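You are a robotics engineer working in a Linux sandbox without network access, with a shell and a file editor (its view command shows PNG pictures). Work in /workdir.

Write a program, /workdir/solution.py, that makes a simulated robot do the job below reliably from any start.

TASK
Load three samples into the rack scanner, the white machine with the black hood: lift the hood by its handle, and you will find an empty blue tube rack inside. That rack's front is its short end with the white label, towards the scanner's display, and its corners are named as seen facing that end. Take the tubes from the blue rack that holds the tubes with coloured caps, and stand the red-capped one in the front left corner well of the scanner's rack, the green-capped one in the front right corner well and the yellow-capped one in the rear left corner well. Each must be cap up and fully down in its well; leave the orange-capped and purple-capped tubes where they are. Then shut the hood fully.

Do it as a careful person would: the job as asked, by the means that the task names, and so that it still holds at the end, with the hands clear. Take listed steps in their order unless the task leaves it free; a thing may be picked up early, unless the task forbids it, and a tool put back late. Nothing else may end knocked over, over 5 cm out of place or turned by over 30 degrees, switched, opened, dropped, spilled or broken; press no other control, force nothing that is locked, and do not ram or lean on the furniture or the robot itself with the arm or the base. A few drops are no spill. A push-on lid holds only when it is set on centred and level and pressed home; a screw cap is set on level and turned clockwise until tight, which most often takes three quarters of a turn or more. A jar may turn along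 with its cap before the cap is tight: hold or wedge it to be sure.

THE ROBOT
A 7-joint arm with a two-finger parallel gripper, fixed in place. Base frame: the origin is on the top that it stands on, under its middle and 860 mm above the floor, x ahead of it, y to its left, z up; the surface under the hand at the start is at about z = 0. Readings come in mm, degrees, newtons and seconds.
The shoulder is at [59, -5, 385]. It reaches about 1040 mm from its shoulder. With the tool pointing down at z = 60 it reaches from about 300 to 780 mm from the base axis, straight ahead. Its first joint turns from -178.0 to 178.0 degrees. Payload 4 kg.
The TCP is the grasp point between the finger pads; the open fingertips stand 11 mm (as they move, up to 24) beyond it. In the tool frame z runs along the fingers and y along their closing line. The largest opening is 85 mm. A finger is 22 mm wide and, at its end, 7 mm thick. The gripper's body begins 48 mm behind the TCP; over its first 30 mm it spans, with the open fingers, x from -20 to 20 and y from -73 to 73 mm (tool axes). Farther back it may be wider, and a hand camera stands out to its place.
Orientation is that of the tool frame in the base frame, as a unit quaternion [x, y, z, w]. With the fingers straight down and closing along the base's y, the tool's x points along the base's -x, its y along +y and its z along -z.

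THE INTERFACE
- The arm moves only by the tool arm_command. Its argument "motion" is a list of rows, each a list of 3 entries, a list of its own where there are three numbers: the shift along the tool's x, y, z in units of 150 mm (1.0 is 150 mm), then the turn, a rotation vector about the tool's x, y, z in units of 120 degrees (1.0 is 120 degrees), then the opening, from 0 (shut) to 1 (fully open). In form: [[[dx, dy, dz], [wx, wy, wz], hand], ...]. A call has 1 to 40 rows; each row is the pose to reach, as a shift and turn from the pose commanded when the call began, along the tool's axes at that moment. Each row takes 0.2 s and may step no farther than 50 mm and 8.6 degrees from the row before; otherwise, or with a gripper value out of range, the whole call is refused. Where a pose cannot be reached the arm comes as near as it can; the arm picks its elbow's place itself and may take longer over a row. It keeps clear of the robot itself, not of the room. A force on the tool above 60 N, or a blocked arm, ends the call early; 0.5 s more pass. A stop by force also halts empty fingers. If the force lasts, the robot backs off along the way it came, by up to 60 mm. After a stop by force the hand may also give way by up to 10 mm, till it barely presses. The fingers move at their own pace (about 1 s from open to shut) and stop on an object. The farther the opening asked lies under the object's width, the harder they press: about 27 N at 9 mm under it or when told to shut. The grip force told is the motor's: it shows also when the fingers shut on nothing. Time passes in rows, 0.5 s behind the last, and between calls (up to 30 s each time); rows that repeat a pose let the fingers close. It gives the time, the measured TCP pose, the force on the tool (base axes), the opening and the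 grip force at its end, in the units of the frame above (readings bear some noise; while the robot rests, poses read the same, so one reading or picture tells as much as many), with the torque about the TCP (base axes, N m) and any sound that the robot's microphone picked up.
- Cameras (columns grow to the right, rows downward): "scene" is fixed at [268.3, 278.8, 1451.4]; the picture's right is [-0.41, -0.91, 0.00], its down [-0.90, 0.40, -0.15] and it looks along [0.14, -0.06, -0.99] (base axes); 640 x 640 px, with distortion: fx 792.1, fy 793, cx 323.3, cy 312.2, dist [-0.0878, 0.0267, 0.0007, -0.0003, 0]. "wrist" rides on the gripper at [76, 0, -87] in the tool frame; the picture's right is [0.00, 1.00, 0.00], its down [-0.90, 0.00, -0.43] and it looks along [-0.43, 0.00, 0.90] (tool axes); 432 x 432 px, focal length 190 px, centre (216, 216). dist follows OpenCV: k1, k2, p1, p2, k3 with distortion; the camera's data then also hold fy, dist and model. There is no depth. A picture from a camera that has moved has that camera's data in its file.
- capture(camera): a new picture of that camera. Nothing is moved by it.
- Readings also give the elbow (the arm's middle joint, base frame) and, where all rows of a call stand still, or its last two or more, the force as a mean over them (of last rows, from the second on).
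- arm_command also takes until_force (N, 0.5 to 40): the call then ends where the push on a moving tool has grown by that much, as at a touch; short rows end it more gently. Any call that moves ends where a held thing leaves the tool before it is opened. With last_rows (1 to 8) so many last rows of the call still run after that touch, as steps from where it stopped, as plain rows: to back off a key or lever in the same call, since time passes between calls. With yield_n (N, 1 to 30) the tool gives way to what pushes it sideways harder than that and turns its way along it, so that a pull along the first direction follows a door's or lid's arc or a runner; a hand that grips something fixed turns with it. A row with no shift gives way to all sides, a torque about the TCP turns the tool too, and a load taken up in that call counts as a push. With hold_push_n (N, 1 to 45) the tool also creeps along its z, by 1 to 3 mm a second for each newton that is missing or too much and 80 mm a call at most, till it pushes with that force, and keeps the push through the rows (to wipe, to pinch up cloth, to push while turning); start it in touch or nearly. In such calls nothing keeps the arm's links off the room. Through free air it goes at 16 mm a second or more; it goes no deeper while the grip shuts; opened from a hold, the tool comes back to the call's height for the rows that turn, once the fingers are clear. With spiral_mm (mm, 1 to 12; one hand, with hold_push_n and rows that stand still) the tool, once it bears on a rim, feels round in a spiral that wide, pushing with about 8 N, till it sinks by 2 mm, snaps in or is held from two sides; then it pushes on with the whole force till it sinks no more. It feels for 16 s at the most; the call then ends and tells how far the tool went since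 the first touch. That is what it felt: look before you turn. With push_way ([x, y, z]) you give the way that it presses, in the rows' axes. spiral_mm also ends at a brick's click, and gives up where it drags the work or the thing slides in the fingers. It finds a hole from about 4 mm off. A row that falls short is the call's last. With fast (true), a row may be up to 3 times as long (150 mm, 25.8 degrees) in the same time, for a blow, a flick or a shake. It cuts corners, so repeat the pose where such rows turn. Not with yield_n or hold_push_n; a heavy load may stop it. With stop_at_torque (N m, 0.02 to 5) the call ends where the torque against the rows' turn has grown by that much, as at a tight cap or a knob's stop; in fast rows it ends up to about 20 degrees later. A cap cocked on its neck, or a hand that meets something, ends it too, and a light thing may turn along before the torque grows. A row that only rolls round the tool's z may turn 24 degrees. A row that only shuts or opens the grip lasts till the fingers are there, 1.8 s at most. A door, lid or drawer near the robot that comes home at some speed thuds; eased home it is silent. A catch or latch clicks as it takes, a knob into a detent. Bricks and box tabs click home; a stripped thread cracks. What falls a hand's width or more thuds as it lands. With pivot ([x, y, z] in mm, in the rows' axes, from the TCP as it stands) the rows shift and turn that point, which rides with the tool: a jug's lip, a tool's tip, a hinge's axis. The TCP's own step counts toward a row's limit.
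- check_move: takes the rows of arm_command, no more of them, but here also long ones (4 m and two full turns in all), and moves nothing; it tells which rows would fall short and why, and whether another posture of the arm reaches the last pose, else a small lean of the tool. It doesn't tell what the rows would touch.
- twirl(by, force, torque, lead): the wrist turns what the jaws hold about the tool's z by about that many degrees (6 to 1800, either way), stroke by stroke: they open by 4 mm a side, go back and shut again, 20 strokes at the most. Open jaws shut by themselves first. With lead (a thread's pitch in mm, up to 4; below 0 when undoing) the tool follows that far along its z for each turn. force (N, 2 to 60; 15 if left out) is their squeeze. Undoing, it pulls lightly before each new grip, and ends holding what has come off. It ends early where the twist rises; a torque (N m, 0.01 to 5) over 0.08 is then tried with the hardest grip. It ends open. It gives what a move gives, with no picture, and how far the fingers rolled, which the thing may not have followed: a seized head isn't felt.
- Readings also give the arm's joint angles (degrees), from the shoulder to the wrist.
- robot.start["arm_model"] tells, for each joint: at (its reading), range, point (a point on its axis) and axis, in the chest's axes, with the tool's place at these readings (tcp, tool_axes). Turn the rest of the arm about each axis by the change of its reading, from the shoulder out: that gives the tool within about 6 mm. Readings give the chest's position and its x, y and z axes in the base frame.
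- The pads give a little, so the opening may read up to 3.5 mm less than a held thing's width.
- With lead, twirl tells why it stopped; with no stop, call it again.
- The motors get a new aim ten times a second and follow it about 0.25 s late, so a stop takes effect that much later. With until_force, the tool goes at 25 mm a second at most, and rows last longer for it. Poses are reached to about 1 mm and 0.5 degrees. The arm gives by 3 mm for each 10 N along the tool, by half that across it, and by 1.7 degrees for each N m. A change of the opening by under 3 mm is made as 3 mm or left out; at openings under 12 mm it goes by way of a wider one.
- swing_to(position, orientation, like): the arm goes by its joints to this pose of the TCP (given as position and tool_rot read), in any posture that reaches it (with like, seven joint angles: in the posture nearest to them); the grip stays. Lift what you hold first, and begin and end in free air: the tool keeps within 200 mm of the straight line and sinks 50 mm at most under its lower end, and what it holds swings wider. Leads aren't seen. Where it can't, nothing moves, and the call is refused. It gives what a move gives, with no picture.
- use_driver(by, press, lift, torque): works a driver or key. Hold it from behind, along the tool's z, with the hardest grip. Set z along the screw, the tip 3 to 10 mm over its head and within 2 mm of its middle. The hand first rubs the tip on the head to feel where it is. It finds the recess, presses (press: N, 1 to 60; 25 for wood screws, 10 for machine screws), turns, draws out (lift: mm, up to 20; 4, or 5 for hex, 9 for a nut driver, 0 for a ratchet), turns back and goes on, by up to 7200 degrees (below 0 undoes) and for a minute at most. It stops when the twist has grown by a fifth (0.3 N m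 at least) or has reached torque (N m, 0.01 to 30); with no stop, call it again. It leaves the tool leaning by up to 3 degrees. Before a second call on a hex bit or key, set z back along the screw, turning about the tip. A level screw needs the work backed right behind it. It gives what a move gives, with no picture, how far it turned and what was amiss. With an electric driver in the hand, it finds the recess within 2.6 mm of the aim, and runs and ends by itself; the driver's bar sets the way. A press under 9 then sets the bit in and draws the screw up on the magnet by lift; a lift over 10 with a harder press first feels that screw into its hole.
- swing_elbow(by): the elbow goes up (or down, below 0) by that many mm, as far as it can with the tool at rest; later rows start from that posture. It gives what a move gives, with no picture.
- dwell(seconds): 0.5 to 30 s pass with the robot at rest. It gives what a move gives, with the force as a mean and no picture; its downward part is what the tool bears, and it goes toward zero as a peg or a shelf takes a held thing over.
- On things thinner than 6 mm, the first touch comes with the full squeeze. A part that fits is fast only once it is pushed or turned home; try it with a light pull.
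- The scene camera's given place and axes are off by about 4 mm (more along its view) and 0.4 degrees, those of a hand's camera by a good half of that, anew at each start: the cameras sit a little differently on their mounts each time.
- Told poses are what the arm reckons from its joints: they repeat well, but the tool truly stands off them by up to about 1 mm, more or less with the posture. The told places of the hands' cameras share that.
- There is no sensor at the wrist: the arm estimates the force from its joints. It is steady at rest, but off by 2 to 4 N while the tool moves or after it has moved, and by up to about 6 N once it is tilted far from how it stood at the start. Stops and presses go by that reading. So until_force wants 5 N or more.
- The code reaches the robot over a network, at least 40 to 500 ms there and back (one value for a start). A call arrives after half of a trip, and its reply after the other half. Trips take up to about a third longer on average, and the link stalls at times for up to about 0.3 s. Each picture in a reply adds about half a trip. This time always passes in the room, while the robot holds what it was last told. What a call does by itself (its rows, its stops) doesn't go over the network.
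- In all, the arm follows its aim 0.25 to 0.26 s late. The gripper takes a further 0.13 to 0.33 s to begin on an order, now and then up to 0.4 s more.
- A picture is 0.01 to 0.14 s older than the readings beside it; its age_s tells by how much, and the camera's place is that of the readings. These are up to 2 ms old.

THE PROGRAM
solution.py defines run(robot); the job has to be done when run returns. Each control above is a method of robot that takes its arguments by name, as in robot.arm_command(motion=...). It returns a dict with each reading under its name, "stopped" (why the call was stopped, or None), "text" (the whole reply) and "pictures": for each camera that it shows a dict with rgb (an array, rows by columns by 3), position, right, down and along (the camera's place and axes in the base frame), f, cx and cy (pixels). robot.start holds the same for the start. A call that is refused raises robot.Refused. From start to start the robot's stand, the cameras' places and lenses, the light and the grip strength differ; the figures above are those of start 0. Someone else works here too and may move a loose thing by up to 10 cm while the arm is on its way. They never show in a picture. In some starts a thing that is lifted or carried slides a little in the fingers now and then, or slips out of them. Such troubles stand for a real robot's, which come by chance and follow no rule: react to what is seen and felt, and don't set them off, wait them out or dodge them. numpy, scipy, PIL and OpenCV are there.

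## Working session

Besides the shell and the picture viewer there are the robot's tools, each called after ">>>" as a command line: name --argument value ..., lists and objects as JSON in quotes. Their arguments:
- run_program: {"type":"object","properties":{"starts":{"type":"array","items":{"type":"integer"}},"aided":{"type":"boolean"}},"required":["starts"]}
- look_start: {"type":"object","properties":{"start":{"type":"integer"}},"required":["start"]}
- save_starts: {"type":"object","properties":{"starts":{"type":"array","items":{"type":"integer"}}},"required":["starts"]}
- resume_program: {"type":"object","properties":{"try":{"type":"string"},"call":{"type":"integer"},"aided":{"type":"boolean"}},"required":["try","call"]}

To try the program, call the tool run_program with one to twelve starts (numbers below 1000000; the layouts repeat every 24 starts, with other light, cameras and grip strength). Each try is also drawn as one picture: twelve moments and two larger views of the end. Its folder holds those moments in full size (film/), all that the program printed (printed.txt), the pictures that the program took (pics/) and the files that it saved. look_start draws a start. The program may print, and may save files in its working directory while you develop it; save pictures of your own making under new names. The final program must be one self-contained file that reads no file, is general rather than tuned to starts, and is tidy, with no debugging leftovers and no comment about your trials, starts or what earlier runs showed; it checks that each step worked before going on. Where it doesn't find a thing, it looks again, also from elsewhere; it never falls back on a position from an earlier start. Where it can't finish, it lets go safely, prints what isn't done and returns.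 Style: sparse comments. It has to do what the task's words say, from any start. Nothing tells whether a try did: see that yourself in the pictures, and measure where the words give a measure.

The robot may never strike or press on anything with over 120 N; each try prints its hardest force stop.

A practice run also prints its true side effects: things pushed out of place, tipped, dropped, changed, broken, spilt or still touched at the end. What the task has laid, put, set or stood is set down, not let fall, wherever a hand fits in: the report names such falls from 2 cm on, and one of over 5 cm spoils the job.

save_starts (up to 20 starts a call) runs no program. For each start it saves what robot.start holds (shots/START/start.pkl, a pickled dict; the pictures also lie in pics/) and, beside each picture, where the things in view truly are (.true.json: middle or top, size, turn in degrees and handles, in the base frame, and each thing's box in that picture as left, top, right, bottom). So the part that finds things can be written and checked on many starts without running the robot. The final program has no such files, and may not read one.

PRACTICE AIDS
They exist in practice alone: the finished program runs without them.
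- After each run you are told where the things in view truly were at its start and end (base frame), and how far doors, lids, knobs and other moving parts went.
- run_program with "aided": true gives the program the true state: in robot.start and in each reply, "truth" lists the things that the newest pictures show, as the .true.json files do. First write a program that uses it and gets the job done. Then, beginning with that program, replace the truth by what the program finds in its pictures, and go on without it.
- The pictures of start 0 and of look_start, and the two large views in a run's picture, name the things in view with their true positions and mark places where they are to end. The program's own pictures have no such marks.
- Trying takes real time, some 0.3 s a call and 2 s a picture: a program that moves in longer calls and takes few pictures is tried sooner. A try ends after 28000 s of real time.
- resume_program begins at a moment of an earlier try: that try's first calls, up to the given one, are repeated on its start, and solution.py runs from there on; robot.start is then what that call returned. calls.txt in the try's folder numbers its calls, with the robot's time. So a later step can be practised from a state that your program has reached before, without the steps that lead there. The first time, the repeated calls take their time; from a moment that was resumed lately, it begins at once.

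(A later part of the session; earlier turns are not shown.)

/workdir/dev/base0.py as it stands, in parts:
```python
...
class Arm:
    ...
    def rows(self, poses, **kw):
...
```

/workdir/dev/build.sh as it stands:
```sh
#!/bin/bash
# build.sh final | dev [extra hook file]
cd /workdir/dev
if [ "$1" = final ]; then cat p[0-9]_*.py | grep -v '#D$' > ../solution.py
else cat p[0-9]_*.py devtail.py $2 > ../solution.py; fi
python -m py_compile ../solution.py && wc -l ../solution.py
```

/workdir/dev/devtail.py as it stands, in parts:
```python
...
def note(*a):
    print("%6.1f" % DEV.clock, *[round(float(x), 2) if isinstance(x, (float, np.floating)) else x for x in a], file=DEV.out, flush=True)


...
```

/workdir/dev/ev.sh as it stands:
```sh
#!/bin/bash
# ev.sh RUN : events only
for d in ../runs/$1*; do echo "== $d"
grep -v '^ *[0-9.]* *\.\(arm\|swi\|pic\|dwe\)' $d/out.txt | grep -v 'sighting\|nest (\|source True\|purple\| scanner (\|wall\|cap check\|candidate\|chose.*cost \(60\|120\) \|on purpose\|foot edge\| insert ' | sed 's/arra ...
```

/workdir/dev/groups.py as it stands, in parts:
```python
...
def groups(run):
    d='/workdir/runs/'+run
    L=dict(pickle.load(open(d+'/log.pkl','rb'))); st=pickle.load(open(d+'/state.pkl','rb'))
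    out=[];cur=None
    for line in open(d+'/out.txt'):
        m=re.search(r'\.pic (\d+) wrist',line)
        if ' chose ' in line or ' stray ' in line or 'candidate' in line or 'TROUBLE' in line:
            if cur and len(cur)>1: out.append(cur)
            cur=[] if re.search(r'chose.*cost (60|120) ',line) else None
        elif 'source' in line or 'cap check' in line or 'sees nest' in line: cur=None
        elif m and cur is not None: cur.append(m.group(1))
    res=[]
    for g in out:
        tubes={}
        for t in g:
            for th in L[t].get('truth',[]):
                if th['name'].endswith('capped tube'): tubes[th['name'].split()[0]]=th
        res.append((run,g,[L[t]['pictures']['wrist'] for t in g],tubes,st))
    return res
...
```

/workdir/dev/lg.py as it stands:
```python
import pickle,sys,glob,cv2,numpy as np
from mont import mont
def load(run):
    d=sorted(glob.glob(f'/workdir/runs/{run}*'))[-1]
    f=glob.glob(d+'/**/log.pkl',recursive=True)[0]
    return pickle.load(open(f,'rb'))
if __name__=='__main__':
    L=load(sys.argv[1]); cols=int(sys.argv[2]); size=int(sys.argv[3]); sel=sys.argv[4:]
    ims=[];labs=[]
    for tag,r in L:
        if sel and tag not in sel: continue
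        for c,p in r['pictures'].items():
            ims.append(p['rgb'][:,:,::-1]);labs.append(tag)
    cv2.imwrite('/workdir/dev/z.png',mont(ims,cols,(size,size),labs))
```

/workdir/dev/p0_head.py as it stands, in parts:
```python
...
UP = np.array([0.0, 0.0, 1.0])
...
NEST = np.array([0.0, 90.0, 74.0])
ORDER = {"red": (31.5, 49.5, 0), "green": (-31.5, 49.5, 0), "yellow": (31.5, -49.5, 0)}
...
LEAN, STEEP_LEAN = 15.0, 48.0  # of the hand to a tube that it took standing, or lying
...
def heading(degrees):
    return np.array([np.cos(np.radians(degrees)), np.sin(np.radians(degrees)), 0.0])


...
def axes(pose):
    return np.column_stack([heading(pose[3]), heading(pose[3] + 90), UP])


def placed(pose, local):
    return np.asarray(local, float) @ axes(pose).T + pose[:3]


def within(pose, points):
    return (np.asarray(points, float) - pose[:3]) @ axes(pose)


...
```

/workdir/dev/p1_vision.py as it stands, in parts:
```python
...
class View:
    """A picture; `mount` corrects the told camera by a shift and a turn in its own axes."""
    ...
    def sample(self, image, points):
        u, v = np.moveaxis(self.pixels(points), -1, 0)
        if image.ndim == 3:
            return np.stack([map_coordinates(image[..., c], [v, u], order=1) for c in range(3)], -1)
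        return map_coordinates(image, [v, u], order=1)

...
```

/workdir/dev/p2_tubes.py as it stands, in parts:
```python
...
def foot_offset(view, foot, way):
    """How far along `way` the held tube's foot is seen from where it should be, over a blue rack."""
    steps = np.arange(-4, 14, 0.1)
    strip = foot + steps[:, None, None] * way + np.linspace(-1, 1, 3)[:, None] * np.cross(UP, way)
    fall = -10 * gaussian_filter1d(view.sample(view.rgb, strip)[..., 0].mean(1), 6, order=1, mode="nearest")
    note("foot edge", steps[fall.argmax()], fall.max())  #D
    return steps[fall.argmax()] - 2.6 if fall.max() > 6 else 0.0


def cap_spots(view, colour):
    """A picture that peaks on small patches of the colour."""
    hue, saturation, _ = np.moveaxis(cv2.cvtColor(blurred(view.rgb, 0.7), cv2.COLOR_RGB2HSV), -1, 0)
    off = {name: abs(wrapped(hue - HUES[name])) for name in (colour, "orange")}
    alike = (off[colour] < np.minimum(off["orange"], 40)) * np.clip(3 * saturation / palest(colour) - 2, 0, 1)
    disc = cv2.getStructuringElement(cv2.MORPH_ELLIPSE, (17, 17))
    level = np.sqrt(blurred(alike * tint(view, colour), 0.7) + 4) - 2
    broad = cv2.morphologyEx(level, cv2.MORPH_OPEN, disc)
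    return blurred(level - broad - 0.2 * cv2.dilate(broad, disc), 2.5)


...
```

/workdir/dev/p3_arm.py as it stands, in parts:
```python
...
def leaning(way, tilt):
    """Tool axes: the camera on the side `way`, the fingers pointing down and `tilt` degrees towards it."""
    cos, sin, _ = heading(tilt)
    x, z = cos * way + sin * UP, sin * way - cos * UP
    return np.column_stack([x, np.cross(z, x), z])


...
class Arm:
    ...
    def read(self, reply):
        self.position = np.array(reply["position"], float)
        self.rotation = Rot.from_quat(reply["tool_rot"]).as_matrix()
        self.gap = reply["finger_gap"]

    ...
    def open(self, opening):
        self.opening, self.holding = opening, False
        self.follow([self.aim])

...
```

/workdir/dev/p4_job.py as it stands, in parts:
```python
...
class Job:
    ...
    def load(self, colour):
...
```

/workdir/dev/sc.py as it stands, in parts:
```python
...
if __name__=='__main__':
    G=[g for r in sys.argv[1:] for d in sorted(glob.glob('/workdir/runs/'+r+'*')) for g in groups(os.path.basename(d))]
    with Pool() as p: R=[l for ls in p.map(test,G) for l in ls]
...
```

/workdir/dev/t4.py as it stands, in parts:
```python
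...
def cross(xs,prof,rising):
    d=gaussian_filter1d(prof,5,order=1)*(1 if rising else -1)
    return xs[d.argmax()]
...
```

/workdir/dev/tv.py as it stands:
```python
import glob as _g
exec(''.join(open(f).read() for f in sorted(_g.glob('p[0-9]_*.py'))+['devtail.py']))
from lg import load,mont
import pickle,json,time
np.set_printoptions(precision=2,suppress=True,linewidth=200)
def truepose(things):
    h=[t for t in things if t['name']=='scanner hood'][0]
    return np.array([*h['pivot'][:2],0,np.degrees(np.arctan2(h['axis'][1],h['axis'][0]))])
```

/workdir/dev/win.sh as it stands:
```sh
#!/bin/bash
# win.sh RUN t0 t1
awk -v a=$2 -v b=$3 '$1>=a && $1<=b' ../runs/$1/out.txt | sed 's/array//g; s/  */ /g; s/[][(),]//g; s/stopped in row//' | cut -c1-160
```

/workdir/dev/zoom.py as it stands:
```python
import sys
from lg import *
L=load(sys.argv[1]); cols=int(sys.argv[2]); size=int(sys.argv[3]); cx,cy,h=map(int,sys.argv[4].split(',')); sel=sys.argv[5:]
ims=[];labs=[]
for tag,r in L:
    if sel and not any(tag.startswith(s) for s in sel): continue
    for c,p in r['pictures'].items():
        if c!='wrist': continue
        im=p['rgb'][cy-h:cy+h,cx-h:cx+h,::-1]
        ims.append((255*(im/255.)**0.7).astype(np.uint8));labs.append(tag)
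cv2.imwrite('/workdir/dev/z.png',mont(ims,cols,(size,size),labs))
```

>>> run_program --starts '[12,14,15,16,17,18,19,20]' --aided true

```text
start 12: the program ran to its end; ended at 251 s after 123 calls; force stops 0; side effects: none; picture: runs/018_start12/film.png
truly, at the start (base frame, mm): scanner hood middle [616.0, 374.0, 113.0], turned to -0.0 degrees (shut 0.0, open 100.0)
truly, at the end (base frame, mm): scanner hood middle [616.0, 374.0, 113.0], turned to -0.0 degrees (shut 0.0, open 100.0); rack scanner middle [615.0, 375.0, 43.0], turned -135.0 degrees; tube reader middle [453.0, 240.0, 31.0], turned -135.0 degrees; rack scanner cord middle [752.0, 209.0, 9.0]; tube reader cord middle [598.0, 108.0, 7.0]; rack scanner plug middle [819.0, 143.0, 72.0], turned -135.0 degrees; window sponge middle [523.0, 28.0, 16.0]
truly, parts that move: scanner hood turns from 0 (shut) to 100 (open) degrees: -0 at the start, -0 to 100 on the way, -0 at the end; scan key slides from 0 (shut) to 2 (open) mm: -0 at the start, -0 to -0 on the way, -0 at the end; clear key slides from 0 (shut) to 2 (open) mm: -0 at the start, -0 to -0 on the way, -0 at the end

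start 14: the program ran to its end; ended at 260 s after 108 calls; force stops 0; side effects: none; picture: runs/018_start14/film.png
truly, at the start (base frame, mm): scanner hood middle [616.0, 374.0, 113.0], turned to -0.0 degrees (shut 0.0, open 100.0); empty rack well h1 top [558.0, 388.0, 76.0], turned -135.0 degrees
truly, at the end (base frame, mm): scanner hood middle [616.0, 374.0, 113.0], turned to -0.0 degrees (shut 0.0, open 100.0); rack scanner middle [615.0, 375.0, 43.0], turned -135.0 degrees; tube reader middle [453.0, 241.0, 31.0], turned -135.0 degrees; rack scanner cord middle [752.0, 210.0, 9.0]; tube reader cord middle [598.0, 108.0, 7.0]; rack scanner plug middle [819.0, 143.0, 72.0], turned -135.0 degrees; window sponge middle [523.0, 28.0, 16.0]
truly, parts that move: scanner hood turns from 0 (shut) to 100 (open) degrees: -0 at the start, -0 to 100 on the way, -0 at the end; scan key slides from 0 (shut) to 2 (open) mm: -0 at the start, -0 to -0 on the way, -0 at the end; clear key slides from 0 (shut) to 2 (open) mm: -0 at the start, -0 to -0 on the way, -0 at the end

start 15: the program ran to its end; ended at 254 s after 111 calls; force stops 0; side effects: none; picture: runs/018_start15/film.png
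truly, at the start (base frame, mm): scanner hood middle [616.0, 374.0, 113.0], turned to -0.0 degrees (shut 0.0, open 100.0); green capped tube middle [381.0, -44.0, 21.0], turned -135.0 degrees; empty rack well h1 top [558.0, 388.0, 76.0], turned -135.0 degrees; stored tube middle [691.0, -108.0, 376.0], turned 90.0 degrees; stored tube middle [697.0, -102.0, 376.0], turned -45.0 degrees; stored tube middle [704.0, -96.0, 376.0], turned -180.0 degrees; stored tube middle [710.0, -89.0, 376.0], turned 45.0 degrees; stored tube middle [717.0, -83.0, 376.0], turned -90.0 degrees; stored tube middle [723.0, -76.0, 376.0], turned 135.0 degrees; stored tube middle [729.0, -70.0, 376.0], turned 0.0 degrees; stored tube middle [736.0, -64.0, 376.0], turned -135.0 degrees; stock rack middle [749.0, -121.0, 494.0], turned -135.0 degrees; sample rack middle [748.0, -121.0, 366.0], turned -135.0 degrees; stored tube middle [650.0, -150.0, 233.0], turned -135.0 degrees; stored tube middle [644.0, -156.0, 233.0], turned 0.0 degrees; stored tube middle [637.0, -162.0, 233.0], turned 135.0 degrees
truly, at the end (base frame, mm): scanner hood middle [616.0, 374.0, 113.0], turned to -0.0 degrees (shut 0.0, open 100.0); rack scanner middle [615.0, 375.0, 43.0], turned -135.0 degrees; tube reader middle [453.0, 241.0, 31.0], turned -135.0 degrees; rack scanner cord middle [752.0, 210.0, 9.0]; tube reader cord middle [598.0, 108.0, 7.0]; rack scanner plug middle [819.0, 143.0, 72.0], turned -135.0 degrees; window sponge middle [523.0, 28.0, 16.0]
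truly, parts that move: scanner hood turns from 0 (shut) to 100 (open) degrees: -0 at the start, -0 to 99.4 on the way, -0 at the end; scan key slides from 0 (shut) to 2 (open) mm: -0 at the start, -0 to -0 on the way, -0 at the end; clear key slides from 0 (shut) to 2 (open) mm: -0 at the start, -0 to -0 on the way, -0 at the end

start 16: the program ran to its end; ended at 239 s after 108 calls; force stops 0; side effects: none; picture: runs/018_start16/film.png
truly, at the start (base frame, mm): scanner hood middle [616.0, 374.0, 113.0], turned to -0.0 degrees (shut 0.0, open 100.0); red capped tube middle [426.0, 1.0, 21.0], turned -135.0 degrees; yellow capped tube middle [400.0, -25.0, 21.0], turned -135.0 degrees; green capped tube middle [381.0, -44.0, 21.0], turned -135.0 degrees; stock rack middle [749.0, -121.0, 494.0], turned -135.0 degrees; sample rack middle [748.0, -121.0, 366.0], turned -135.0 degrees; stored tube middle [778.0, -22.0, 233.0], turned 90.0 degrees; stock rack middle [748.0, -120.0, 553.0], turned -135.0 degrees; stored tube middle [784.0, -16.0, 233.0], turned -45.0 degrees; stored tube middle [790.0, -9.0, 233.0], turned -180.0 degrees; stored tube middle [797.0, -3.0, 233.0], turned 45.0 degrees; stored tube middle [803.0, 4.0, 233.0], turned -90.0 degrees; stored tube middle [809.0, 10.0, 233.0], turned 135.0 degrees; stored tube middle [784.0, -28.0, 233.0], turned 135.0 degrees; stored tube middle [790.0, -22.0, 233.0], turned 0.0 degrees; stored tube middle [816.0, 16.0, 233.0], turned 0.0 degrees
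truly, at the end (base frame, mm): scanner hood middle [616.0, 374.0, 113.0], turned to -0.0 degrees (shut 0.0, open 100.0); scan key middle [500.0, 416.0, 30.0], slid to -0.0 (shut 0.0, open 2.0); rack scanner middle [615.0, 375.0, 43.0], turned -135.0 degrees; tube reader middle [453.0, 241.0, 31.0], turned -135.0 degrees; clear key middle [400.0, 257.0, 21.0], slid to -0.0 (shut 0.0, open 2.0); rack scanner cord middle [752.0, 210.0, 9.0]; tube reader cord middle [598.0, 108.0, 7.0]; rack scanner plug middle [819.0, 143.0, 72.0], turned -135.0 degrees; window sponge middle [523.0, 28.0, 16.0]
truly, parts that move: scanner hood turns from 0 (shut) to 100 (open) degrees: -0 at the start, -0 to 100 on the way, -0 at the end; scan key slides from 0 (shut) to 2 (open) mm: -0 at the start, -0 to -0 on the way, -0 at the end; clear key slides from 0 (shut) to 2 (open) mm: -0 at the start, -0 to -0 on the way, -0 at the end

start 17: the program ran to its end; ended at 454 s after 218 calls; force stops 0; side effects: none; picture: runs/018_start17/film.png
truly, at the start (base frame, mm): scanner hood middle [616.0, 374.0, 113.0], turned to -0.0 degrees (shut 0.0, open 100.0); stock rack middle [749.0, -121.0, 494.0], turned -135.0 degrees; stock rack middle [835.0, -34.0, 494.0], turned -135.0 degrees; sample rack middle [748.0, -121.0, 366.0], turned -135.0 degrees; stock rack middle [748.0, -120.0, 553.0], turned -135.0 degrees; stock rack middle [835.0, -35.0, 553.0], turned -135.0 degrees; stored tube middle [816.0, 16.0, 233.0], turned 0.0 degrees; stored tube middle [822.0, 23.0, 233.0], turned -135.0 degrees; tube reader middle [453.0, 241.0, 31.0], turned -135.0 degrees; stock rack middle [748.0, -121.0, 612.0], turned -135.0 degrees; stock rack middle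 [834.0, -35.0, 612.0], turned -135.0 degrees; stored tube middle [650.0, -150.0, 233.0], turned -135.0 degrees; stock rack middle [664.0, -206.0, 494.0], turned -135.0 degrees; stored tube middle [644.0, -156.0, 233.0], turned 0.0 degrees; stock rack middle [921.0, 51.0, 494.0], turned -135.0 degrees; stored tube middle [637.0, -162.0, 233.0], turned 135.0 degrees
truly, at the end (base frame, mm): scanner hood middle [616.0, 374.0, 113.0], turned to -0.0 degrees (shut 0.0, open 100.0); rack scanner middle [615.0, 375.0, 43.0], turned -135.0 degrees; tube reader middle [453.0, 241.0, 31.0], turned -135.0 degrees; rack scanner cord middle [752.0, 210.0, 9.0]; tube reader cord middle [598.0, 108.0, 7.0]; rack scanner plug middle [819.0, 143.0, 72.0], turned -135.0 degrees; window sponge middle [523.0, 28.0, 16.0]
truly, parts that move: scanner hood turns from 0 (shut) to 100 (open) degrees: -0 at the start, -0 to 100 on the way, -0 at the end; scan key slides from 0 (shut) to 2 (open) mm: -0 at the start, -0 to -0 on the way, -0 at the end; clear key slides from 0 (shut) to 2 (open) mm: -0 at the start, -0 to -0 on the way, -0 at the end

start 18: the program ran to its end; ended at 245 s after 108 calls; force stops 0; side effects: none; picture: runs/018_start18/film.png
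truly, at the start (base frame, mm): scanner hood middle [616.0, 374.0, 113.0], turned to -0.0 degrees (shut 0.0, open 100.0); red capped tube middle [426.0, 1.0, 21.0], turned -135.0 degrees; yellow capped tube middle [400.0, -25.0, 21.0], turned -135.0 degrees; green capped tube middle [381.0, -44.0, 21.0], turned -135.0 degrees; empty rack well h1 top [558.0, 388.0, 76.0], turned -135.0 degrees; stock rack middle [749.0, -121.0, 494.0], turned -135.0 degrees; sample rack middle [748.0, -121.0, 366.0], turned -135.0 degrees; stored tube middle [650.0, -150.0, 233.0], turned -135.0 degrees; stored tube middle [644.0, -156.0, 233.0], turned 0.0 degrees; stored tube middle [637.0, -162.0, 233.0], turned 135.0 degrees; stored tube middle [631.0, -169.0, 233.0], turned -90.0 degrees; stored tube middle [625.0, -175.0, 233.0], turned 45.0 degrees; stored tube middle [618.0, -181.0, 233.0], turned -180.0 degrees; stored tube middle [612.0, -188.0, 233.0], turned -45.0 degrees; stored tube middle [612.0, -200.0, 233.0], turned 135.0 degrees; stored tube middle [778.0, -22.0, 233.0], turned 90.0 degrees
truly, at the end (base frame, mm): scanner hood middle [616.0, 374.0, 113.0], turned to -0.0 degrees (shut 0.0, open 100.0); scan key middle [500.0, 416.0, 30.0], slid to -0.0 (shut 0.0, open 2.0); rack scanner middle [615.0, 375.0, 43.0], turned -135.0 degrees; tube reader middle [453.0, 241.0, 31.0], turned -135.0 degrees; clear key middle [400.0, 257.0, 21.0], slid to -0.0 (shut 0.0, open 2.0); rack scanner cord middle [752.0, 210.0, 9.0]; tube reader cord middle [598.0, 108.0, 7.0]; rack scanner plug middle [819.0, 143.0, 72.0], turned -135.0 degrees; window sponge middle [523.0, 28.0, 16.0]
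truly, parts that move: scanner hood turns from 0 (shut) to 100 (open) degrees: -0 at the start, -0 to 100 on the way, -0 at the end; scan key slides from 0 (shut) to 2 (open) mm: -0 at the start, -0 to -0 on the way, -0 at the end; clear key slides from 0 (shut) to 2 (open) mm: -0 at the start, -0 to -0 on the way, -0 at the end

start 19: the program ran to its end; ended at 240 s after 109 calls; force stops 0; side effects: none; picture: runs/018_start19/film.png
truly, at the start (base frame, mm): scanner hood middle [616.0, 374.0, 113.0], turned to -0.0 degrees (shut 0.0, open 100.0); empty rack well h1 top [558.0, 388.0, 76.0], turned -135.0 degrees; stored tube middle [534.0, -266.0, 376.0], turned -180.0 degrees; stored tube middle [528.0, -273.0, 376.0], turned -45.0 degrees; stored tube middle [528.0, -286.0, 376.0], turned 135.0 degrees; stock rack middle [578.0, -293.0, 494.0], turned -135.0 degrees; sample rack middle [578.0, -292.0, 366.0], turned -135.0 degrees; stock rack middle [664.0, -206.0, 494.0], turned -135.0 degrees; stock rack middle [664.0, -206.0, 553.0], turned -135.0 degrees; sample tube middle [560.0, -241.0, 233.0], turned -135.0 degrees; sample tube middle [566.0, -234.0, 233.0], turned -135.0 degrees; sample tube middle [553.0, -247.0, 233.0], turned -135.0 degrees; sample tube middle [547.0, -254.0, 233.0], turned -135.0 degrees; sample tube middle [541.0, -260.0, 233.0], turned -135.0 degrees; sample tube middle [534.0, -266.0, 233.0], turned -135.0 degrees; sample tube middle [528.0, -273.0, 233.0], turned -135.0 degrees
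truly, at the end (base frame, mm): scanner hood middle [616.0, 374.0, 113.0], turned to -0.0 degrees (shut 0.0, open 100.0); rack scanner middle [615.0, 375.0, 43.0], turned -135.0 degrees; tube reader middle [453.0, 241.0, 31.0], turned -135.0 degrees; rack scanner cord middle [752.0, 210.0, 9.0]; tube reader cord middle [598.0, 108.0, 7.0]; rack scanner plug middle [819.0, 143.0, 72.0], turned -135.0 degrees; window sponge middle [523.0, 28.0, 16.0]
truly, parts that move: scanner hood turns from 0 (shut) to 100 (open) degrees: -0 at the start, -0 to 100 on the way, -0 at the end; scan key slides from 0 (shut) to 2 (open) mm: -0 at the start, -0 to -0 on the way, -0 at the end; clear key slides from 0 (shut) to 2 (open) mm: -0 at the start, -0 to -0 on the way, -0 at the end

start 20: the program ran to its end; ended at 259 s after 108 calls; force stops 0; side effects: none; picture: runs/018_start20/film.png
truly, at the start (base frame, mm): scanner hood middle [616.0, 374.0, 113.0], turned to -0.0 degrees (shut 0.0, open 100.0)
truly, at the end (base frame, mm): scanner hood middle [616.0, 374.0, 113.0], turned to -0.0 degrees (shut 0.0, open 100.0); rack scanner middle [615.0, 375.0, 43.0], turned -135.0 degrees; tube reader middle [453.0, 241.0, 31.0], turned -135.0 degrees; rack scanner cord middle [752.0, 210.0, 9.0]; tube reader cord middle [598.0, 108.0, 7.0]; rack scanner plug middle [819.0, 143.0, 72.0], turned -135.0 degrees; window sponge middle [523.0, 28.0, 16.0]
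truly, parts that move: scanner hood turns from 0 (shut) to 100 (open) degrees: -0 at the start, -0 to 100 on the way, -0 at the end; scan key slides from 0 (shut) to 2 (open) mm: -0 at the start, -0 to -0 on the way, -0 at the end; clear key slides from 0 (shut) to 2 (open) mm: -0 at the start, -0 to -0 on the way, -0 at the end
```

```bash
cd /workdir/dev && cat > verdict.py <<'E'
from tv import *
import sys,glob,re
np.set_printoptions(precision=0,suppress=True)
for r in sys.argv[1:]:
  for d in sorted(glob.glob('/workdir/runs/'+r+'*')):
    L=pickle.load(open(d+'/log.pkl','rb')); st=pickle.load(open(d+'/state.pkl','rb')); T={}; F={}
    for _,x in L:
        for t in x.get('truth',[]):
            T[t['name']]=t; F.setdefault(t['name'],t)
    s=''
    for c,w in zip(ORDER,('a1','h1','a12')):
        t=T.get(c+' capped tube'); e=within(st['S'],t['centre'])-NEST-ORDER[c]-21*UP
        s+=f" {c[0]}:{np.linalg.norm(e[:2]):.1f}/{e[2]:.0f}/{t['tilt']}"
    for c in('orange','purple'): s+=f" {c[0]}:{np.linalg.norm(np.subtract(T[c+' capped tube']['centre'],F[c+' capped tube']['centre'])):.0f}"
    o=open(d+'/out.txt').read()
    print(d[14:],s,'pokes',o.count('poke'),'trouble',re.findall(r'TROUBLE (.*)',o))
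E
python verdict.py 018; ./ev.sh 018_start17; ./ev.sh 018_start12
```

```text
== ../runs/018_start17
 109.9 chose -394.8 -37.1 53.  roll -100.72 cost 0 45.94 crowd 1.43 16 tilt 15.0
 141.5 poke 0. 0.  0.1 -0.1 sunk 23.59 of 24.71
 160.1 chose -456.6 -38.8 53.  roll -120.71 cost 0 59.7 crowd 1.43 16 tilt 15.0
 190.2 poke 0. 0.  0.2 -0.4 sunk 0.13 of 24.73
 194.9 poke -0.3 0.3 0.4 0.1 sunk 0.23 of 24.73
 199.6 poke -0.7 0.2 -0.8 -0.4 sunk 0.13 of 24.73
 204.2 poke -0.7 0.6 -0. 0.1 sunk 0.33 of 24.73
 208.9 poke -0.8 0.5 -0.4 -0.1 sunk 0.23 of 24.73
 213.6 poke 1.3 0.   1.6 -0.5 sunk 0.23 of 24.73
 218.3 poke -0.9 0.7 -0.6 -0.1 sunk 0.23 of 24.73
 223.0 poke -0.5 0.9 -0.9 0.2 sunk 0.33 of 24.73
 227.8 poke 1. 0.8 1.5 0.2 sunk 0.13 of 24.73
 232.5 poke 0. 1.1 0.2 1.  sunk 0.33 of 24.73
 237.2 poke  0.4 -1.1  1.3 -1.6 sunk 0.23 of 24.73
 241.9 poke -1.8 0.2 -1.5 -0.4 sunk 0.13 of 24.73
 246.5 poke  0. -1.3  0.8 -1.5 sunk 0.23 of 24.73
 251.1 poke -1.1 1.1 -0.7 0.9 sunk 0.13 of 24.73
 255.7 poke -0.4 -1.2  0.1 -1.8 sunk 0.23 of 24.73
 260.5 poke 1.1 1.1 1.8 0.3 sunk 0.23 of 24.73
 265.1 poke -1.9 0.6 -1.6 -0.1 sunk 0.43 of 24.73
 270.0 poke 1.1 1.1 1.4 0.3 sunk 0.23 of 24.73
 274.7 poke -0.8 -1.4 -0.2 -1.7 sunk 0.13 of 24.73
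 279.4 poke 1. 1.2 1.5 0.8 sunk 0.23 of 24.73
 284.1 poke -1.9 1.  -1.5 0.4 sunk 0.33 of 24.73
 288.8 poke -1.2 -1.3 -0.9 -1.6 sunk 0.23 of 24.73
 293.5 poke  0.7 -0.6  1.2 -0.8 sunk 0.33 of 24.73
 298.2 poke 0.7 1.5 1.1 1.  sunk 0.33 of 24.73
 304.5 poke -2.6 0.1 -3.2 0.2 sunk 17.33 of 24.73
 338.8 stray -44.7 145.5 119.5 -0. -0. -1. 'true' -44.5 145.  101.  19.0 1
 338.8 chose -48.9 147.6 130.9 roll -20.15 cost 0 0.49 crowd 0 16 tilt 15.0
 363.5 poke 0. 0. -0.1 0.4 sunk 14.55 of 25.0
 384.0 chose -429.8 -37.7 52.9 roll -110.73 cost 0 50.7 crowd 1.43 16 tilt 15.0
 415.3 poke 0. 0.  0.2 -0.1 sunk 23.62 of 24.84
 453.3 hood -0.7 0.8 1.7 -0.1
== ../runs/018_start12
 94.5 chose -394.4 -37. 53.5 roll -100.72 cost 0 45.92 crowd 1.43 16 tilt 15.0
 119.7 poke 0. 0.  0.1 -0.1 sunk 22.83 of 24.37
 135.1 chose -456.5 -38.8 53.5 roll -120.71 cost 0 59.36 crowd 1.43 16 tilt 15.0
 161.2 poke 0. 0.  0.1 -0.1 sunk 22.72 of 24.21
 176.2 chose -429.7 -37.6 53.6 roll -110.73 cost 0 50.45 crowd 1.43 16 tilt 15.0
 199.6 poke 0. 0.  0.5 -0.3 sunk -0.41 of 24.67
 203.1 poke -0.4 0.   0. -0.2 sunk -0.31 of 24.67
 206.7 poke -0.7 0.2 -0.2 -0.1 sunk -0.21 of 24.67
 210.3 poke -1. 0.3 -0. -0.1 sunk -0.21 of 24.67
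 214.0 poke -1.1 0.2 -0.5 -0.1 sunk -0.41 of 24.67
 219.5 poke 0.9 0.5 1.2 0.5 sunk 22.89 of 24.67
 250.9 hood -0.3 1.9 1.1 -0.0
Traceback (most recent call last):
  File "/workdir/dev/verdict.py", line 14, in <module>
    for c in('orange','purple'): s+=f" {c[0]}:{np.linalg.norm(np.subtract(T[c+' capped tube']['centre'],F[c+' capped tube']['centre'])):.0f}"
                                                                          ~^^^^^^^^^^^^^^^^^^
KeyError: 'purple capped tube'
```

```bash
cd /workdir/dev && ./win.sh 018_start17 158 196 | cut -c1-200; echo; ./win.sh 018_start17 298 312 | cut -c1-200; echo;  ./win.sh 018_start17 338 372 | cut -c1-200; python - <<'E'
from tv import *
L=pickle.load(open('/workdir/runs/018_start17/log.pkl','rb'));st=pickle.load(open('/workdir/runs/018_start17/state.pkl','rb'))
print({t['name'] for _,x in L for t in x.get('truth',[])})
for n,x in L:
    for t in x.get('truth',[]):
        if t['name'].startswith('green'): print(n,x['clock'],within(st['S'],t['centre']),t['tilt'],t['yaw'])
E
```

```text
 158.4 .swi 55 0 -378.9 -22.9 164.8 F 0.4 -0.6 -0.6 g 15.9 18 32 3 120 25 33 -120 
 160.1 .arm 56 4 -379. -23.2 109.9 F 0.1 -0.3 1.2 g 15.9 20 40 6 121 28 24 -125 
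 160.1 .pic 16 wrist
 160.1 source True -429.9 -89.1 -0.4 -0.2
 160.1 {'purple': -31.5 4.5 'green': -31.5 49.5 'yellow': -4.5 49.5 'orange': 31.5 4.5}
 160.1 chose -456.6 -38.8 53.  roll -120.71 cost 0 59.7 crowd 1.43 16 tilt 15.0
 164.1 .arm 58 8 -456.7 -39. 109.8 F 0.3 0.1 -1.2 g 15.9 11 40 10 121 11 29 -140 
 165.6 .arm 59 3 -457. -38.7 89.4 F 1.0 -0.6 -0.2 g 15.9 11 43 10 122 11 26 -140 
 165.6 .pic 17 wrist
 165.6 cap check green green -0.1 -0.3 -1. 
 169.5 .arm 61 11 -456.9 -39.2 53.1 F -0.3 -0.4 -1.5 g 15.9 12 49 11 121 10 20 -140 
 171.2 .arm 62 1 -456.9 -39.2 53.2 F -0.2 -0.5 -1.5 g 8.1 12 49 11 121 10 20 -140 
 174.0 .arm 63 9 -456.4 -38.5 165.5 F 0.2 -1.6 -0.7 g 8.1 11 32 10 120 10 38 -138 
 181.3 .swi 64 0 -120.3 89.6 164.6 F -0.1 -1.9 -0.6 g 8.1 33 40 0 100 8 25 -19 
 181.3 .pic 18 wrist
 181.3 sees nest -0.5 89.4 73.8 -0.2 -0.5 89.4 74.  -0.2
 184.7 .arm 66 8  -4.4 91.1 163.2 F -1.1 -1.0 0.1 g 8.1 35 52 0 74 6 40 -20 
 184.7 .pic 19 wrist
 184.7 foot edge 13.1 17.78
 184.7 insert green foot -9.3 0. 50.9 'true'  -0.  89.1 131.  14.0 0
 187.5 .arm 68 6 -44.7 144.8 160.2 F 0.1 -1.5 0.4 g 8.1 42 47 2 85 7 34 -25 
 190.2 .arm 69 19 -44.4 145.1 150.4 F 0.1 -1.7 1.4 g 8.1 42 48 2 85 7 33 -26  9: TOUCH 
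 190.2 poke 0. 0.  0.2 -0.4 sunk 0.13 of 24.73
 191.4 .arm 70 1 -44.4 145.2 152.5 F -0.7 -0.7 0.2 g 8.1 42 48 2 85 7 33 -26 
 193.0 .arm 71 3 -44.9 144.3 152.2 F -0.5 -1.0 0.1 g 8.1 42 48 2 85 7 33 -25 
 194.9 .arm 72 15 -44.4 144.5 150.3 F -0.9 -0.7 1.1 g 8.1 42 48 2 85 7 33 -26  5: TOUCH 
 194.9 poke -0.3 0.3 0.4 0.1 sunk 0.23 of 24.73
 196.0 .arm 73 1 -44.8 144.7 152.5 F -0.2 -1.6 0.3 g 8.1 42 48 2 85 7 33 -26 

 298.2 .arm 138 15 -44.1 143.4 150.2 F 0.5 -1.6 1.0 g 8.1 42 48 2 86 7 32 -25  5: TOUCH 
 298.2 poke 0.7 1.5 1.1 1.  sunk 0.33 of 24.73
 299.3 .arm 139 1 -45.3 143.7 152.8 F 0.3 -1.4 -0.1 g 8.1 42 48 2 86 7 32 -25 
 300.9 .arm 140 3 -47.2 145.7 152.1 F 0.2 -1.5 -0.2 g 8.1 42 48 2 86 7 32 -25 
 304.5 .arm 141 15 -47.7 146. 133.2 F -0.6 -2.4 0.0 g 8.1 42 49 2 87 7 30 -26  13: TOUCH 
 304.5 poke -2.6 0.1 -3.2 0.2 sunk 17.33 of 24.73
 306.4 .arm 142 5 -47.6 146. 133.2 F 0.0 -2.1 -0.7 g 8.1 42 49 2 87 7 30 -26  4: TOUCH 
 308.0 .arm 143 1 -47.6 146. 133.1 F 0.2 -2.0 -1.2 g 15.7 42 49 2 87 7 30 -26 
 309.7 .arm 144 4 -47.4 145.8 172.7 F -0.3 -1.0 -0.2 g 15.7 42 46 2 86 7 35 -25 
 311.5 .arm 145 4 -55.2 117.5 151.2 F 0.3 -1.1 0.2 g 15.7 38 47 1 87 7 31 -22 
 311.5 .pic 20 wrist
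 311.5 sees nest  0.6 89.5 73.7 -0.3  0.6 89.5 73.9 -0.3
 311.5 cap check red red -0.2 -0.1 -1. 
 311.5 cap check green None -6.2 1.3 -1. 
 311.5 cap check yellow None 0
 311.5 chose -137.7 181.3 201.3 roll -17.73 cost 60 60.49 crowd 0 16 tilt 15.0

 338.8 .arm 165 5 -100.2 225.9 177.1 F 0.4 -1.6 1.2 g 15.7 51 40 3 97 10 29 -34 
 338.8 .pic 28 wrist
 338.8 candidate -44.9 145.6 120.5 s 5.2 agree 2 body 25.3 -0. -0. -1.
 338.8 stray -44.7 145.5 119.5 -0. -0. -1. 'true' -44.5 145.  101.  19.0 1
 338.8 chose -48.9 147.6 130.9 roll -20.15 cost 0 0.49 crowd 0 16 tilt 15.0
 341.7 .arm 167 5 -49.1 147.5 167.3 F 1.0 -1.0 -0.7 g 15.7 42 46 2 86 8 34 -28 
 343.2 .arm 168 3 -49.1 147.6 167.3 F 1.0 -1.1 -0.6 g 15.7 42 46 2 86 8 34 -28 
 343.2 .pic 29 wrist
 343.2 cap check green green -0. -0.1 -1. 
 347.1 .arm 170 11 -49.4 147.8 130.8 F 0.3 0.6 0.1 g 15.7 42 50 2 87 8 30 -29 
 348.9 .arm 171 1 -48.8 147.9 131.4 F 0.4 0.8 0.7 g 7.6 42 50 2 87 8 30 -29 
 351.0 .arm 172 6 -49.1 147.4 165.2 F 0.3 -1.4 -0.6 g 7.6 42 46 2 86 8 34 -28 
 353.4 .arm 173 7 -119.7 90.6 165.6 F -1.0 -1.5 -1.2 g 7.6 33 40 -1 99 9 26 -20 
 353.4 .pic 30 wrist
 353.4 sees nest  0.9 89.3 73.6 -0.3  0.8 89.3 73.9 -0.3
 356.8 .arm 175 8  -3.8 91.6 164.  F 1.2 -1.0 -0.6 g 7.6 35 52 -1 73 7 40 -20 
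 356.8 .pic 31 wrist
 356.8 foot edge 0.7 26.53
 356.8 insert green foot -8.9 0. 51.4 'true'  0.7 89.8 134.  21.0 5
 359.4 .arm 177 5 -33.9 139.9 160.6 F 0.7 -0.6 -0.3 g 7.6 41 48 1 82 8 35 -26 
 363.5 .arm 178 19 -33.8 140. 136.3 F -0.3 -2.3 0.2 g 7.6 41 50 1 83 8 32 -26  16: TOUCH 
 363.5 poke 0. 0. -0.1 0.4 sunk 14.55 of 25.0
 365.6 .arm 179 7 -33.8 140.3 134.8 F 0.0 -2.0 1.2 g 7.6 41 51 1 83 8 32 -26  6: TOUCH 
 367.2 .arm 180 1 -33.7 140.4 134.9 F 0.4 -1.9 0.1 g 15.7 41 51 1 83 8 32 -26 
 368.9 .arm 181 4 -33.7 140.6 175.2 F -0.5 -2.3 -1.5 g 15.7 41 47 1 82 8 37 -25 
 370.7 .arm 182 4 -55. 117.5 151.8 F -0.1 -1.4 -0.5 g 15.7 38 47 0 87 8 31 -24 
 370.7 .pic 32 wrist
 370.7 sees nest  0.8 89.5 73.7 -0.1  0.8 89.5 74.  -0.1
 370.7 cap check red red -0.3 -0.1 -1. 
 370.7 cap check green green -0.2 -0. -1. 
 370.7 cap check yellow None 0
 370.7 chose -378.6 -22.7 110.  roll -87.65 cost 60 74.58 crowd 0 16 tilt 15.0
{'sample tube', 'rack scanner cord', 'empty rack well h1', 'tube reader cord', 'rack cover', 'tube reader', 'empty rack well a1', 'order rack', 'scanner hood', 'tube cap', 'empty tube rack', 'spent tube', 'yellow capped tube', 'window sponge', 'clear key', 'red capped tube', 'tube reader plug', 'orange capped tube', 'stored tube', 'sample rack', 'rack scanner', 'green capped tube', 'stock rack', 'empty rack well a12', 'scan key', 'rack scanner plug'}Traceback (most recent call last):
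  File "<stdin>", line 6, in <module>
KeyError: 'clock'
```

```bash
cd /workdir/dev && python zoom.py 018_start17 3 420 216,190,45 14 19 31 2>&1 | tail -1; grep -h "foot edge" ../runs/01[3-8]*/out.txt | awk '{printf "%s/%s ", $4, $5}'
```

```text
2.4/32.75 2.9/22.32 2.9/22.25 3.1/11.54 0.9/13.05 4.1/14.98 3.6/26.74 2.6/31.73 4.2/33.52 3.3/23.93 3.5/22.59 2.8/23.95 2.3/15.67 1.4/20.15 2.1/15.4 2.1/23.07 1.8/21.86 2.2/18.83 3.0/19.73 3.6/26.24 5.3/20.33 2.0/18.78 3.3/26.82 2.1/23.34 2.5/18.66 3.6/19.74 3.2/24.62 4.0/25.41 1.9/18.39 2.0/17.72 3.6/30.76 4.1/27.44 3.1/18.4 3.6/24.74 3.5/24.6 3.8/30.06 2.6/27.01 2.2/21.18 2.0/19.25 2.2/30.45 2.4/26.04 2.8/26.15 3.3/19.78 3.1/18.24 3.8/15.89 2.1/19.5 13.1/17.78 0.7/26.53 2.0/20.5 2.1/19.59 2.3/28.49 2.3/25.35 1.8/18.51 1.9/23.16 1.6/18.38 3.6/40.52 4.8/29.77 4.2/39.92 
```

View /workdir/dev/z.png

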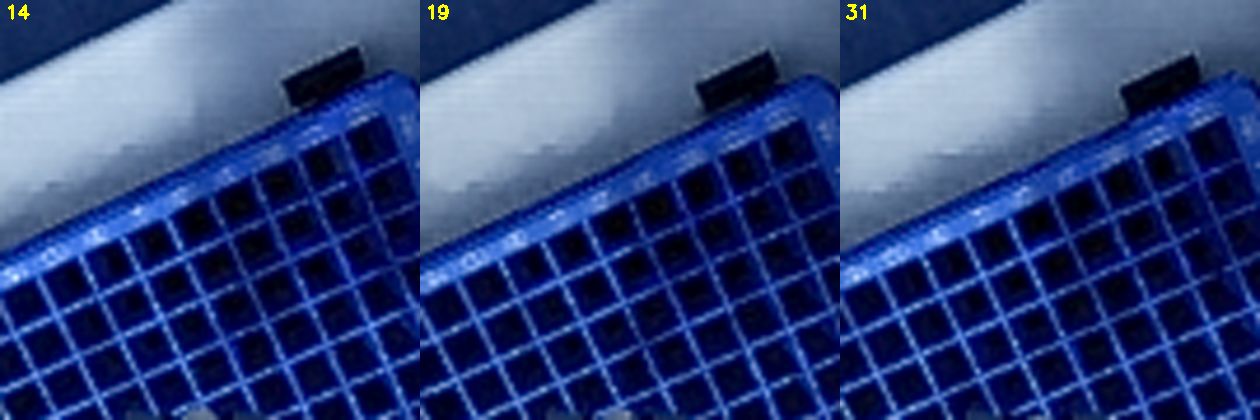

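```bash
cd /workdir/dev && python zoom.py 018_start17 3 420 216,235,25 14 19 31 2>&1 | tail -1
```

```text
(no output)
```

View /workdir/dev/z.png

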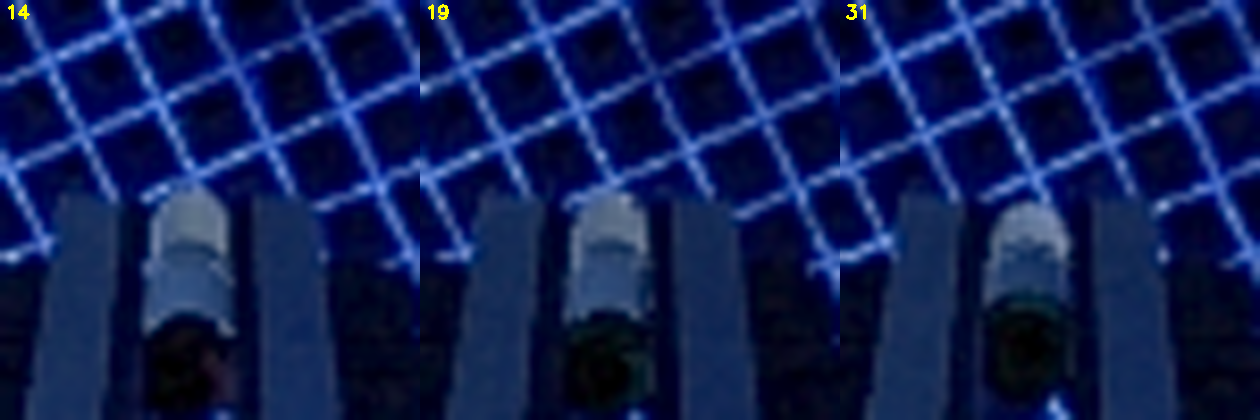

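```bash
cd /workdir/dev && cat > feet.py <<'E'
from tv import *
import glob,re,sys
def feet(runs):
    out=[]
    for d in sorted(x for r in runs for x in glob.glob('/workdir/runs/'+r+'*')):
        L=dict(pickle.load(open(d+'/log.pkl','rb'))); st=pickle.load(open(d+'/state.pkl','rb')); pic=None; edge=None
        for line in open(d+'/out.txt'):
            m=re.search(r'\.pic (\d+) wrist',line)
            if m: pic=m.group(1)
            if 'foot edge' in line: edge=float(line.split()[3])
            m=re.search(r'insert (\w+) foot \[(.*?)\]',line)
            if m and edge is not None:
                t=[t for t in L[pic].get('truth',[]) if t['name']==m.group(1)+' capped tube']
                out.append(dict(run=d[14:],n=pic,pic=L[pic]['pictures']['wrist'],mount=st['mount'],foot=np.array(m.group(2).split(),float),edge=edge,t=t and t[0],pokes=[])); edge=None; cur=out[-1]
            elif m: cur=dict(pokes=[])
            m=re.search(r'poke \[(.*?)\] \[(.*?)\] sunk (\S+)',line)
            if m: cur['pokes'].append((*map(float,m.group(2).split()),float(m.group(3))))
    return out
def toolpose(pic):
    told=np.column_stack([pic[k] for k in("right","down","along")])
    return told
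if __name__=='__main__':
    F=feet(sys.argv[1:]); pickle.dump(F,open('feet.pkl','wb')); print(len(F))
    L=dict(pickle.load(open('/workdir/runs/018_start17/log.pkl','rb'))); print(L['19'].keys())
E
python feet.py 013 014 015 016 017 018
```

```text
58
dict_keys(['stopped', 'text', 'taken', 'truth', 'pictures'])
```

```bash
cd /workdir/dev && python - <<'E'
s=open('feet.py').read()
s=s.replace("            if 'foot edge'","            m=re.search(r'\\.(?:arm|swi) \\d+ \\d+ \\[(.*?)\\]',line)\n            if m: pos=placed(st['S'],np.array(m.group(1).split(),float))\n            if 'foot edge'")
s=s.replace("pokes=[])); edge","pokes=[],pos=pos,way=axes(st['scanner'])@heading(-25))); edge")
open('feet.py','w').write(s)
E
python feet.py 013 014 015 016 017 018 >/dev/null; cat > feet2.py <<'E'
from tv import *
F=pickle.load(open('feet.pkl','rb'))
steps=np.arange(-12,22,0.1); cols=[]
for f in F:
    v=View(f['pic'],f['mount']); way=f['way']; foot=f['pos']+leaning(way,LEAN)@f['foot']
    strip=foot+steps[:,None,None]*way+np.linspace(-4,4,26)[:,None]*np.cross(UP,way)
    rgb=v.sample(v.rgb,strip)
    a=(255*(rgb[::-1,:,::-1]/255)**0.7).astype(np.uint8); a[:,0]=0; a[340-146,:4]=255
    ft=np.maximum(rgb[...,0]-0.35*rgb[...,2],0)
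    ft2=(rgb[...,0])/(rgb[...,2]+25)
    g=lambda x:np.repeat(np.clip(255*x[::-1]/x.max(),0,255).astype(np.uint8)[...,None],3,2)
    cols.append(np.vstack([a,g(ft),g(ft2)]))
cv2.imwrite('z.png',np.hstack(cols))
E
python feet2.py
```

```text
(no output)
```

View /workdir/dev/z.png

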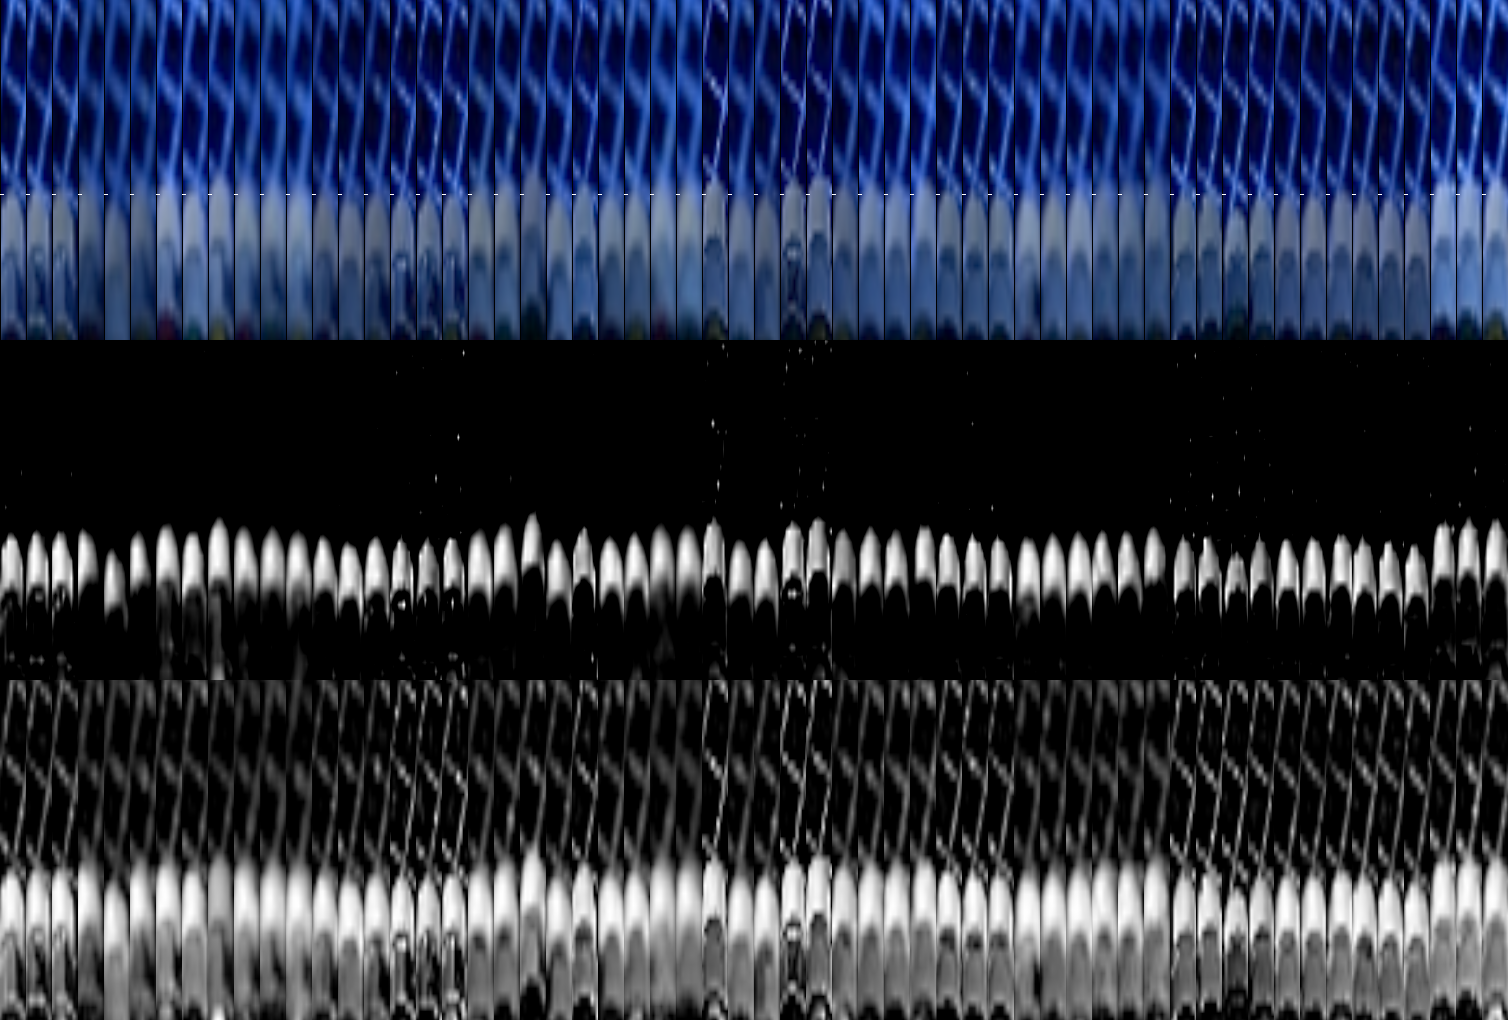

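```bash
cd /workdir/dev && cat > feet3.py <<'E'
from tv import *
F=pickle.load(open('feet.pkl','rb'))
steps=np.arange(-6,18,0.1); rows=[]
for f in F:
    if not f['pokes'] or f['pokes'][-1][2]<20: continue
    v=View(f['pic'],f['mount']); way=f['way']; foot=f['pos']+leaning(way,LEAN)@f['foot']
    seen=f['edge']-2.6; label=seen-np.clip(seen/2,-.6,.6)-f['pokes'][-1][0]
    r=[label,seen]
    for k,w,sg in ((0.3,1,6),(0.25,1,6),(0.35,1,6),(0.3,2,8),(0.3,1.5,10)):
        strip=foot+steps[:,None,None]*way+np.linspace(-w,w,5)[:,None]*np.cross(UP,way)
        p=np.maximum(v.sample(v.rgb,strip)@(1,0,-k),0).mean(1)
        fall=-10*gaussian_filter1d(p,sg,order=1,mode='nearest'); r.append(steps[fall.argmax()])
    rows.append(r+[fall.max(),len(f['pokes']),f['pokes'][-1][1]])
R=np.array(rows); print(len(R),'label',R[:,0].mean(),R[:,0].std(),'minfall',R[:,-3].min(),'side',R[:,-1].mean(),R[:,-1].std())
for k in range(1,7):
    print(k,'mean diff %.2f sd %.2f'%((R[:,k]-R[:,0]).mean(),(R[:,k]-R[:,0]).std()),np.polyfit(R[:,k],R[:,0],1))
print(R[R[:,-2]>1].round(1))
E
python feet3.py
```

```text
56 label -0.08482142857142863 0.5817092765273382 minfall 5.712512369365701 side -0.10357142857142856 0.2652251642569046
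1 mean diff 0.33 sd 0.53 [ 0.53 -0.22]
2 mean diff 2.55 sd 0.51 [ 0.56 -1.48]
3 mean diff 2.70 sd 0.49 [ 0.58 -1.6 ]
4 mean diff 2.36 sd 0.52 [ 0.56 -1.35]
5 mean diff 2.33 sd 0.47 [ 0.6  -1.44]
6 mean diff 2.40 sd 0.49 [ 0.59 -1.45]
[[ 0.2  0.5  2.2  2.5  1.9  2.3  2.2  7.   2.  -0. ]
 [ 1.   1.   3.3  3.4  3.1  3.   3.1 12.3  2.   0.1]
 [ 0.7  1.   3.5  3.5  3.4  3.3  3.4 13.3  3.   0.5]
 [-0.6  1.2  3.2  3.3  3.   3.   3.1 12.2  6.   0.5]]
```

```bash
cd /workdir/dev && python - <<'E'
s=open('p2_tubes.py').read()
old=s[s.index('    steps = np.arange(-4, 14, 0.1)'):s.index('def cap_spots')]
new='''    steps = np.arange(-6, 16, 0.1)
    strip = foot + steps[:, None, None] * way + np.linspace(-2, 2, 5)[:, None] * np.cross(UP, way)
    pale = np.maximum(view.sample(view.rgb, strip) @ (1, 0, -0.3), 0).mean(1)
    fall = -10 * gaussian_filter1d(pale, 8, order=1, mode="nearest")
    note("foot edge", steps[fall.argmax()], fall.max())  #D
    return steps[fall.argmax()] - 2.4 if fall.max() > 2.5 else 0.0


'''
open('p2_tubes.py','w').write(s.replace(old,new))
s=open('verdict.py').read()
s=s.replace("for c in('orange','purple'): s+=","for c in('orange',): s+=")
open('verdict.py','w').write(s)
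E
python verdict.py 018; ./build.sh dev
```

```text
018_start12  r:1.1/0/0 g:1.1/0/0 y:1.1/0/0 o:1 pokes 8 trouble []
018_start14  r:2.0/0/0 g:1.3/0/0 y:2.0/0/0 o:1 pokes 3 trouble []
018_start15  r:2.2/0/0 g:2.0/0/0 y:2.2/0/0 o:1 pokes 3 trouble []
018_start16  r:1.0/0/0 g:1.6/0/0 y:1.0/0/0 o:1 pokes 3 trouble []
018_start17  r:1.4/0/0 g:1.1/0/0 y:1.4/0/0 o:1 pokes 28 trouble []
018_start18  r:1.3/0/0 g:2.0/0/0 y:1.3/0/0 o:1 pokes 3 trouble []
018_start19  r:2.1/0/0 g:1.6/0/0 y:2.1/0/0 o:1 pokes 3 trouble []
018_start20  r:1.1/0/0 g:1.6/0/0 y:0.4/0/0 o:1 pokes 3 trouble []
1254 ../solution.py
```

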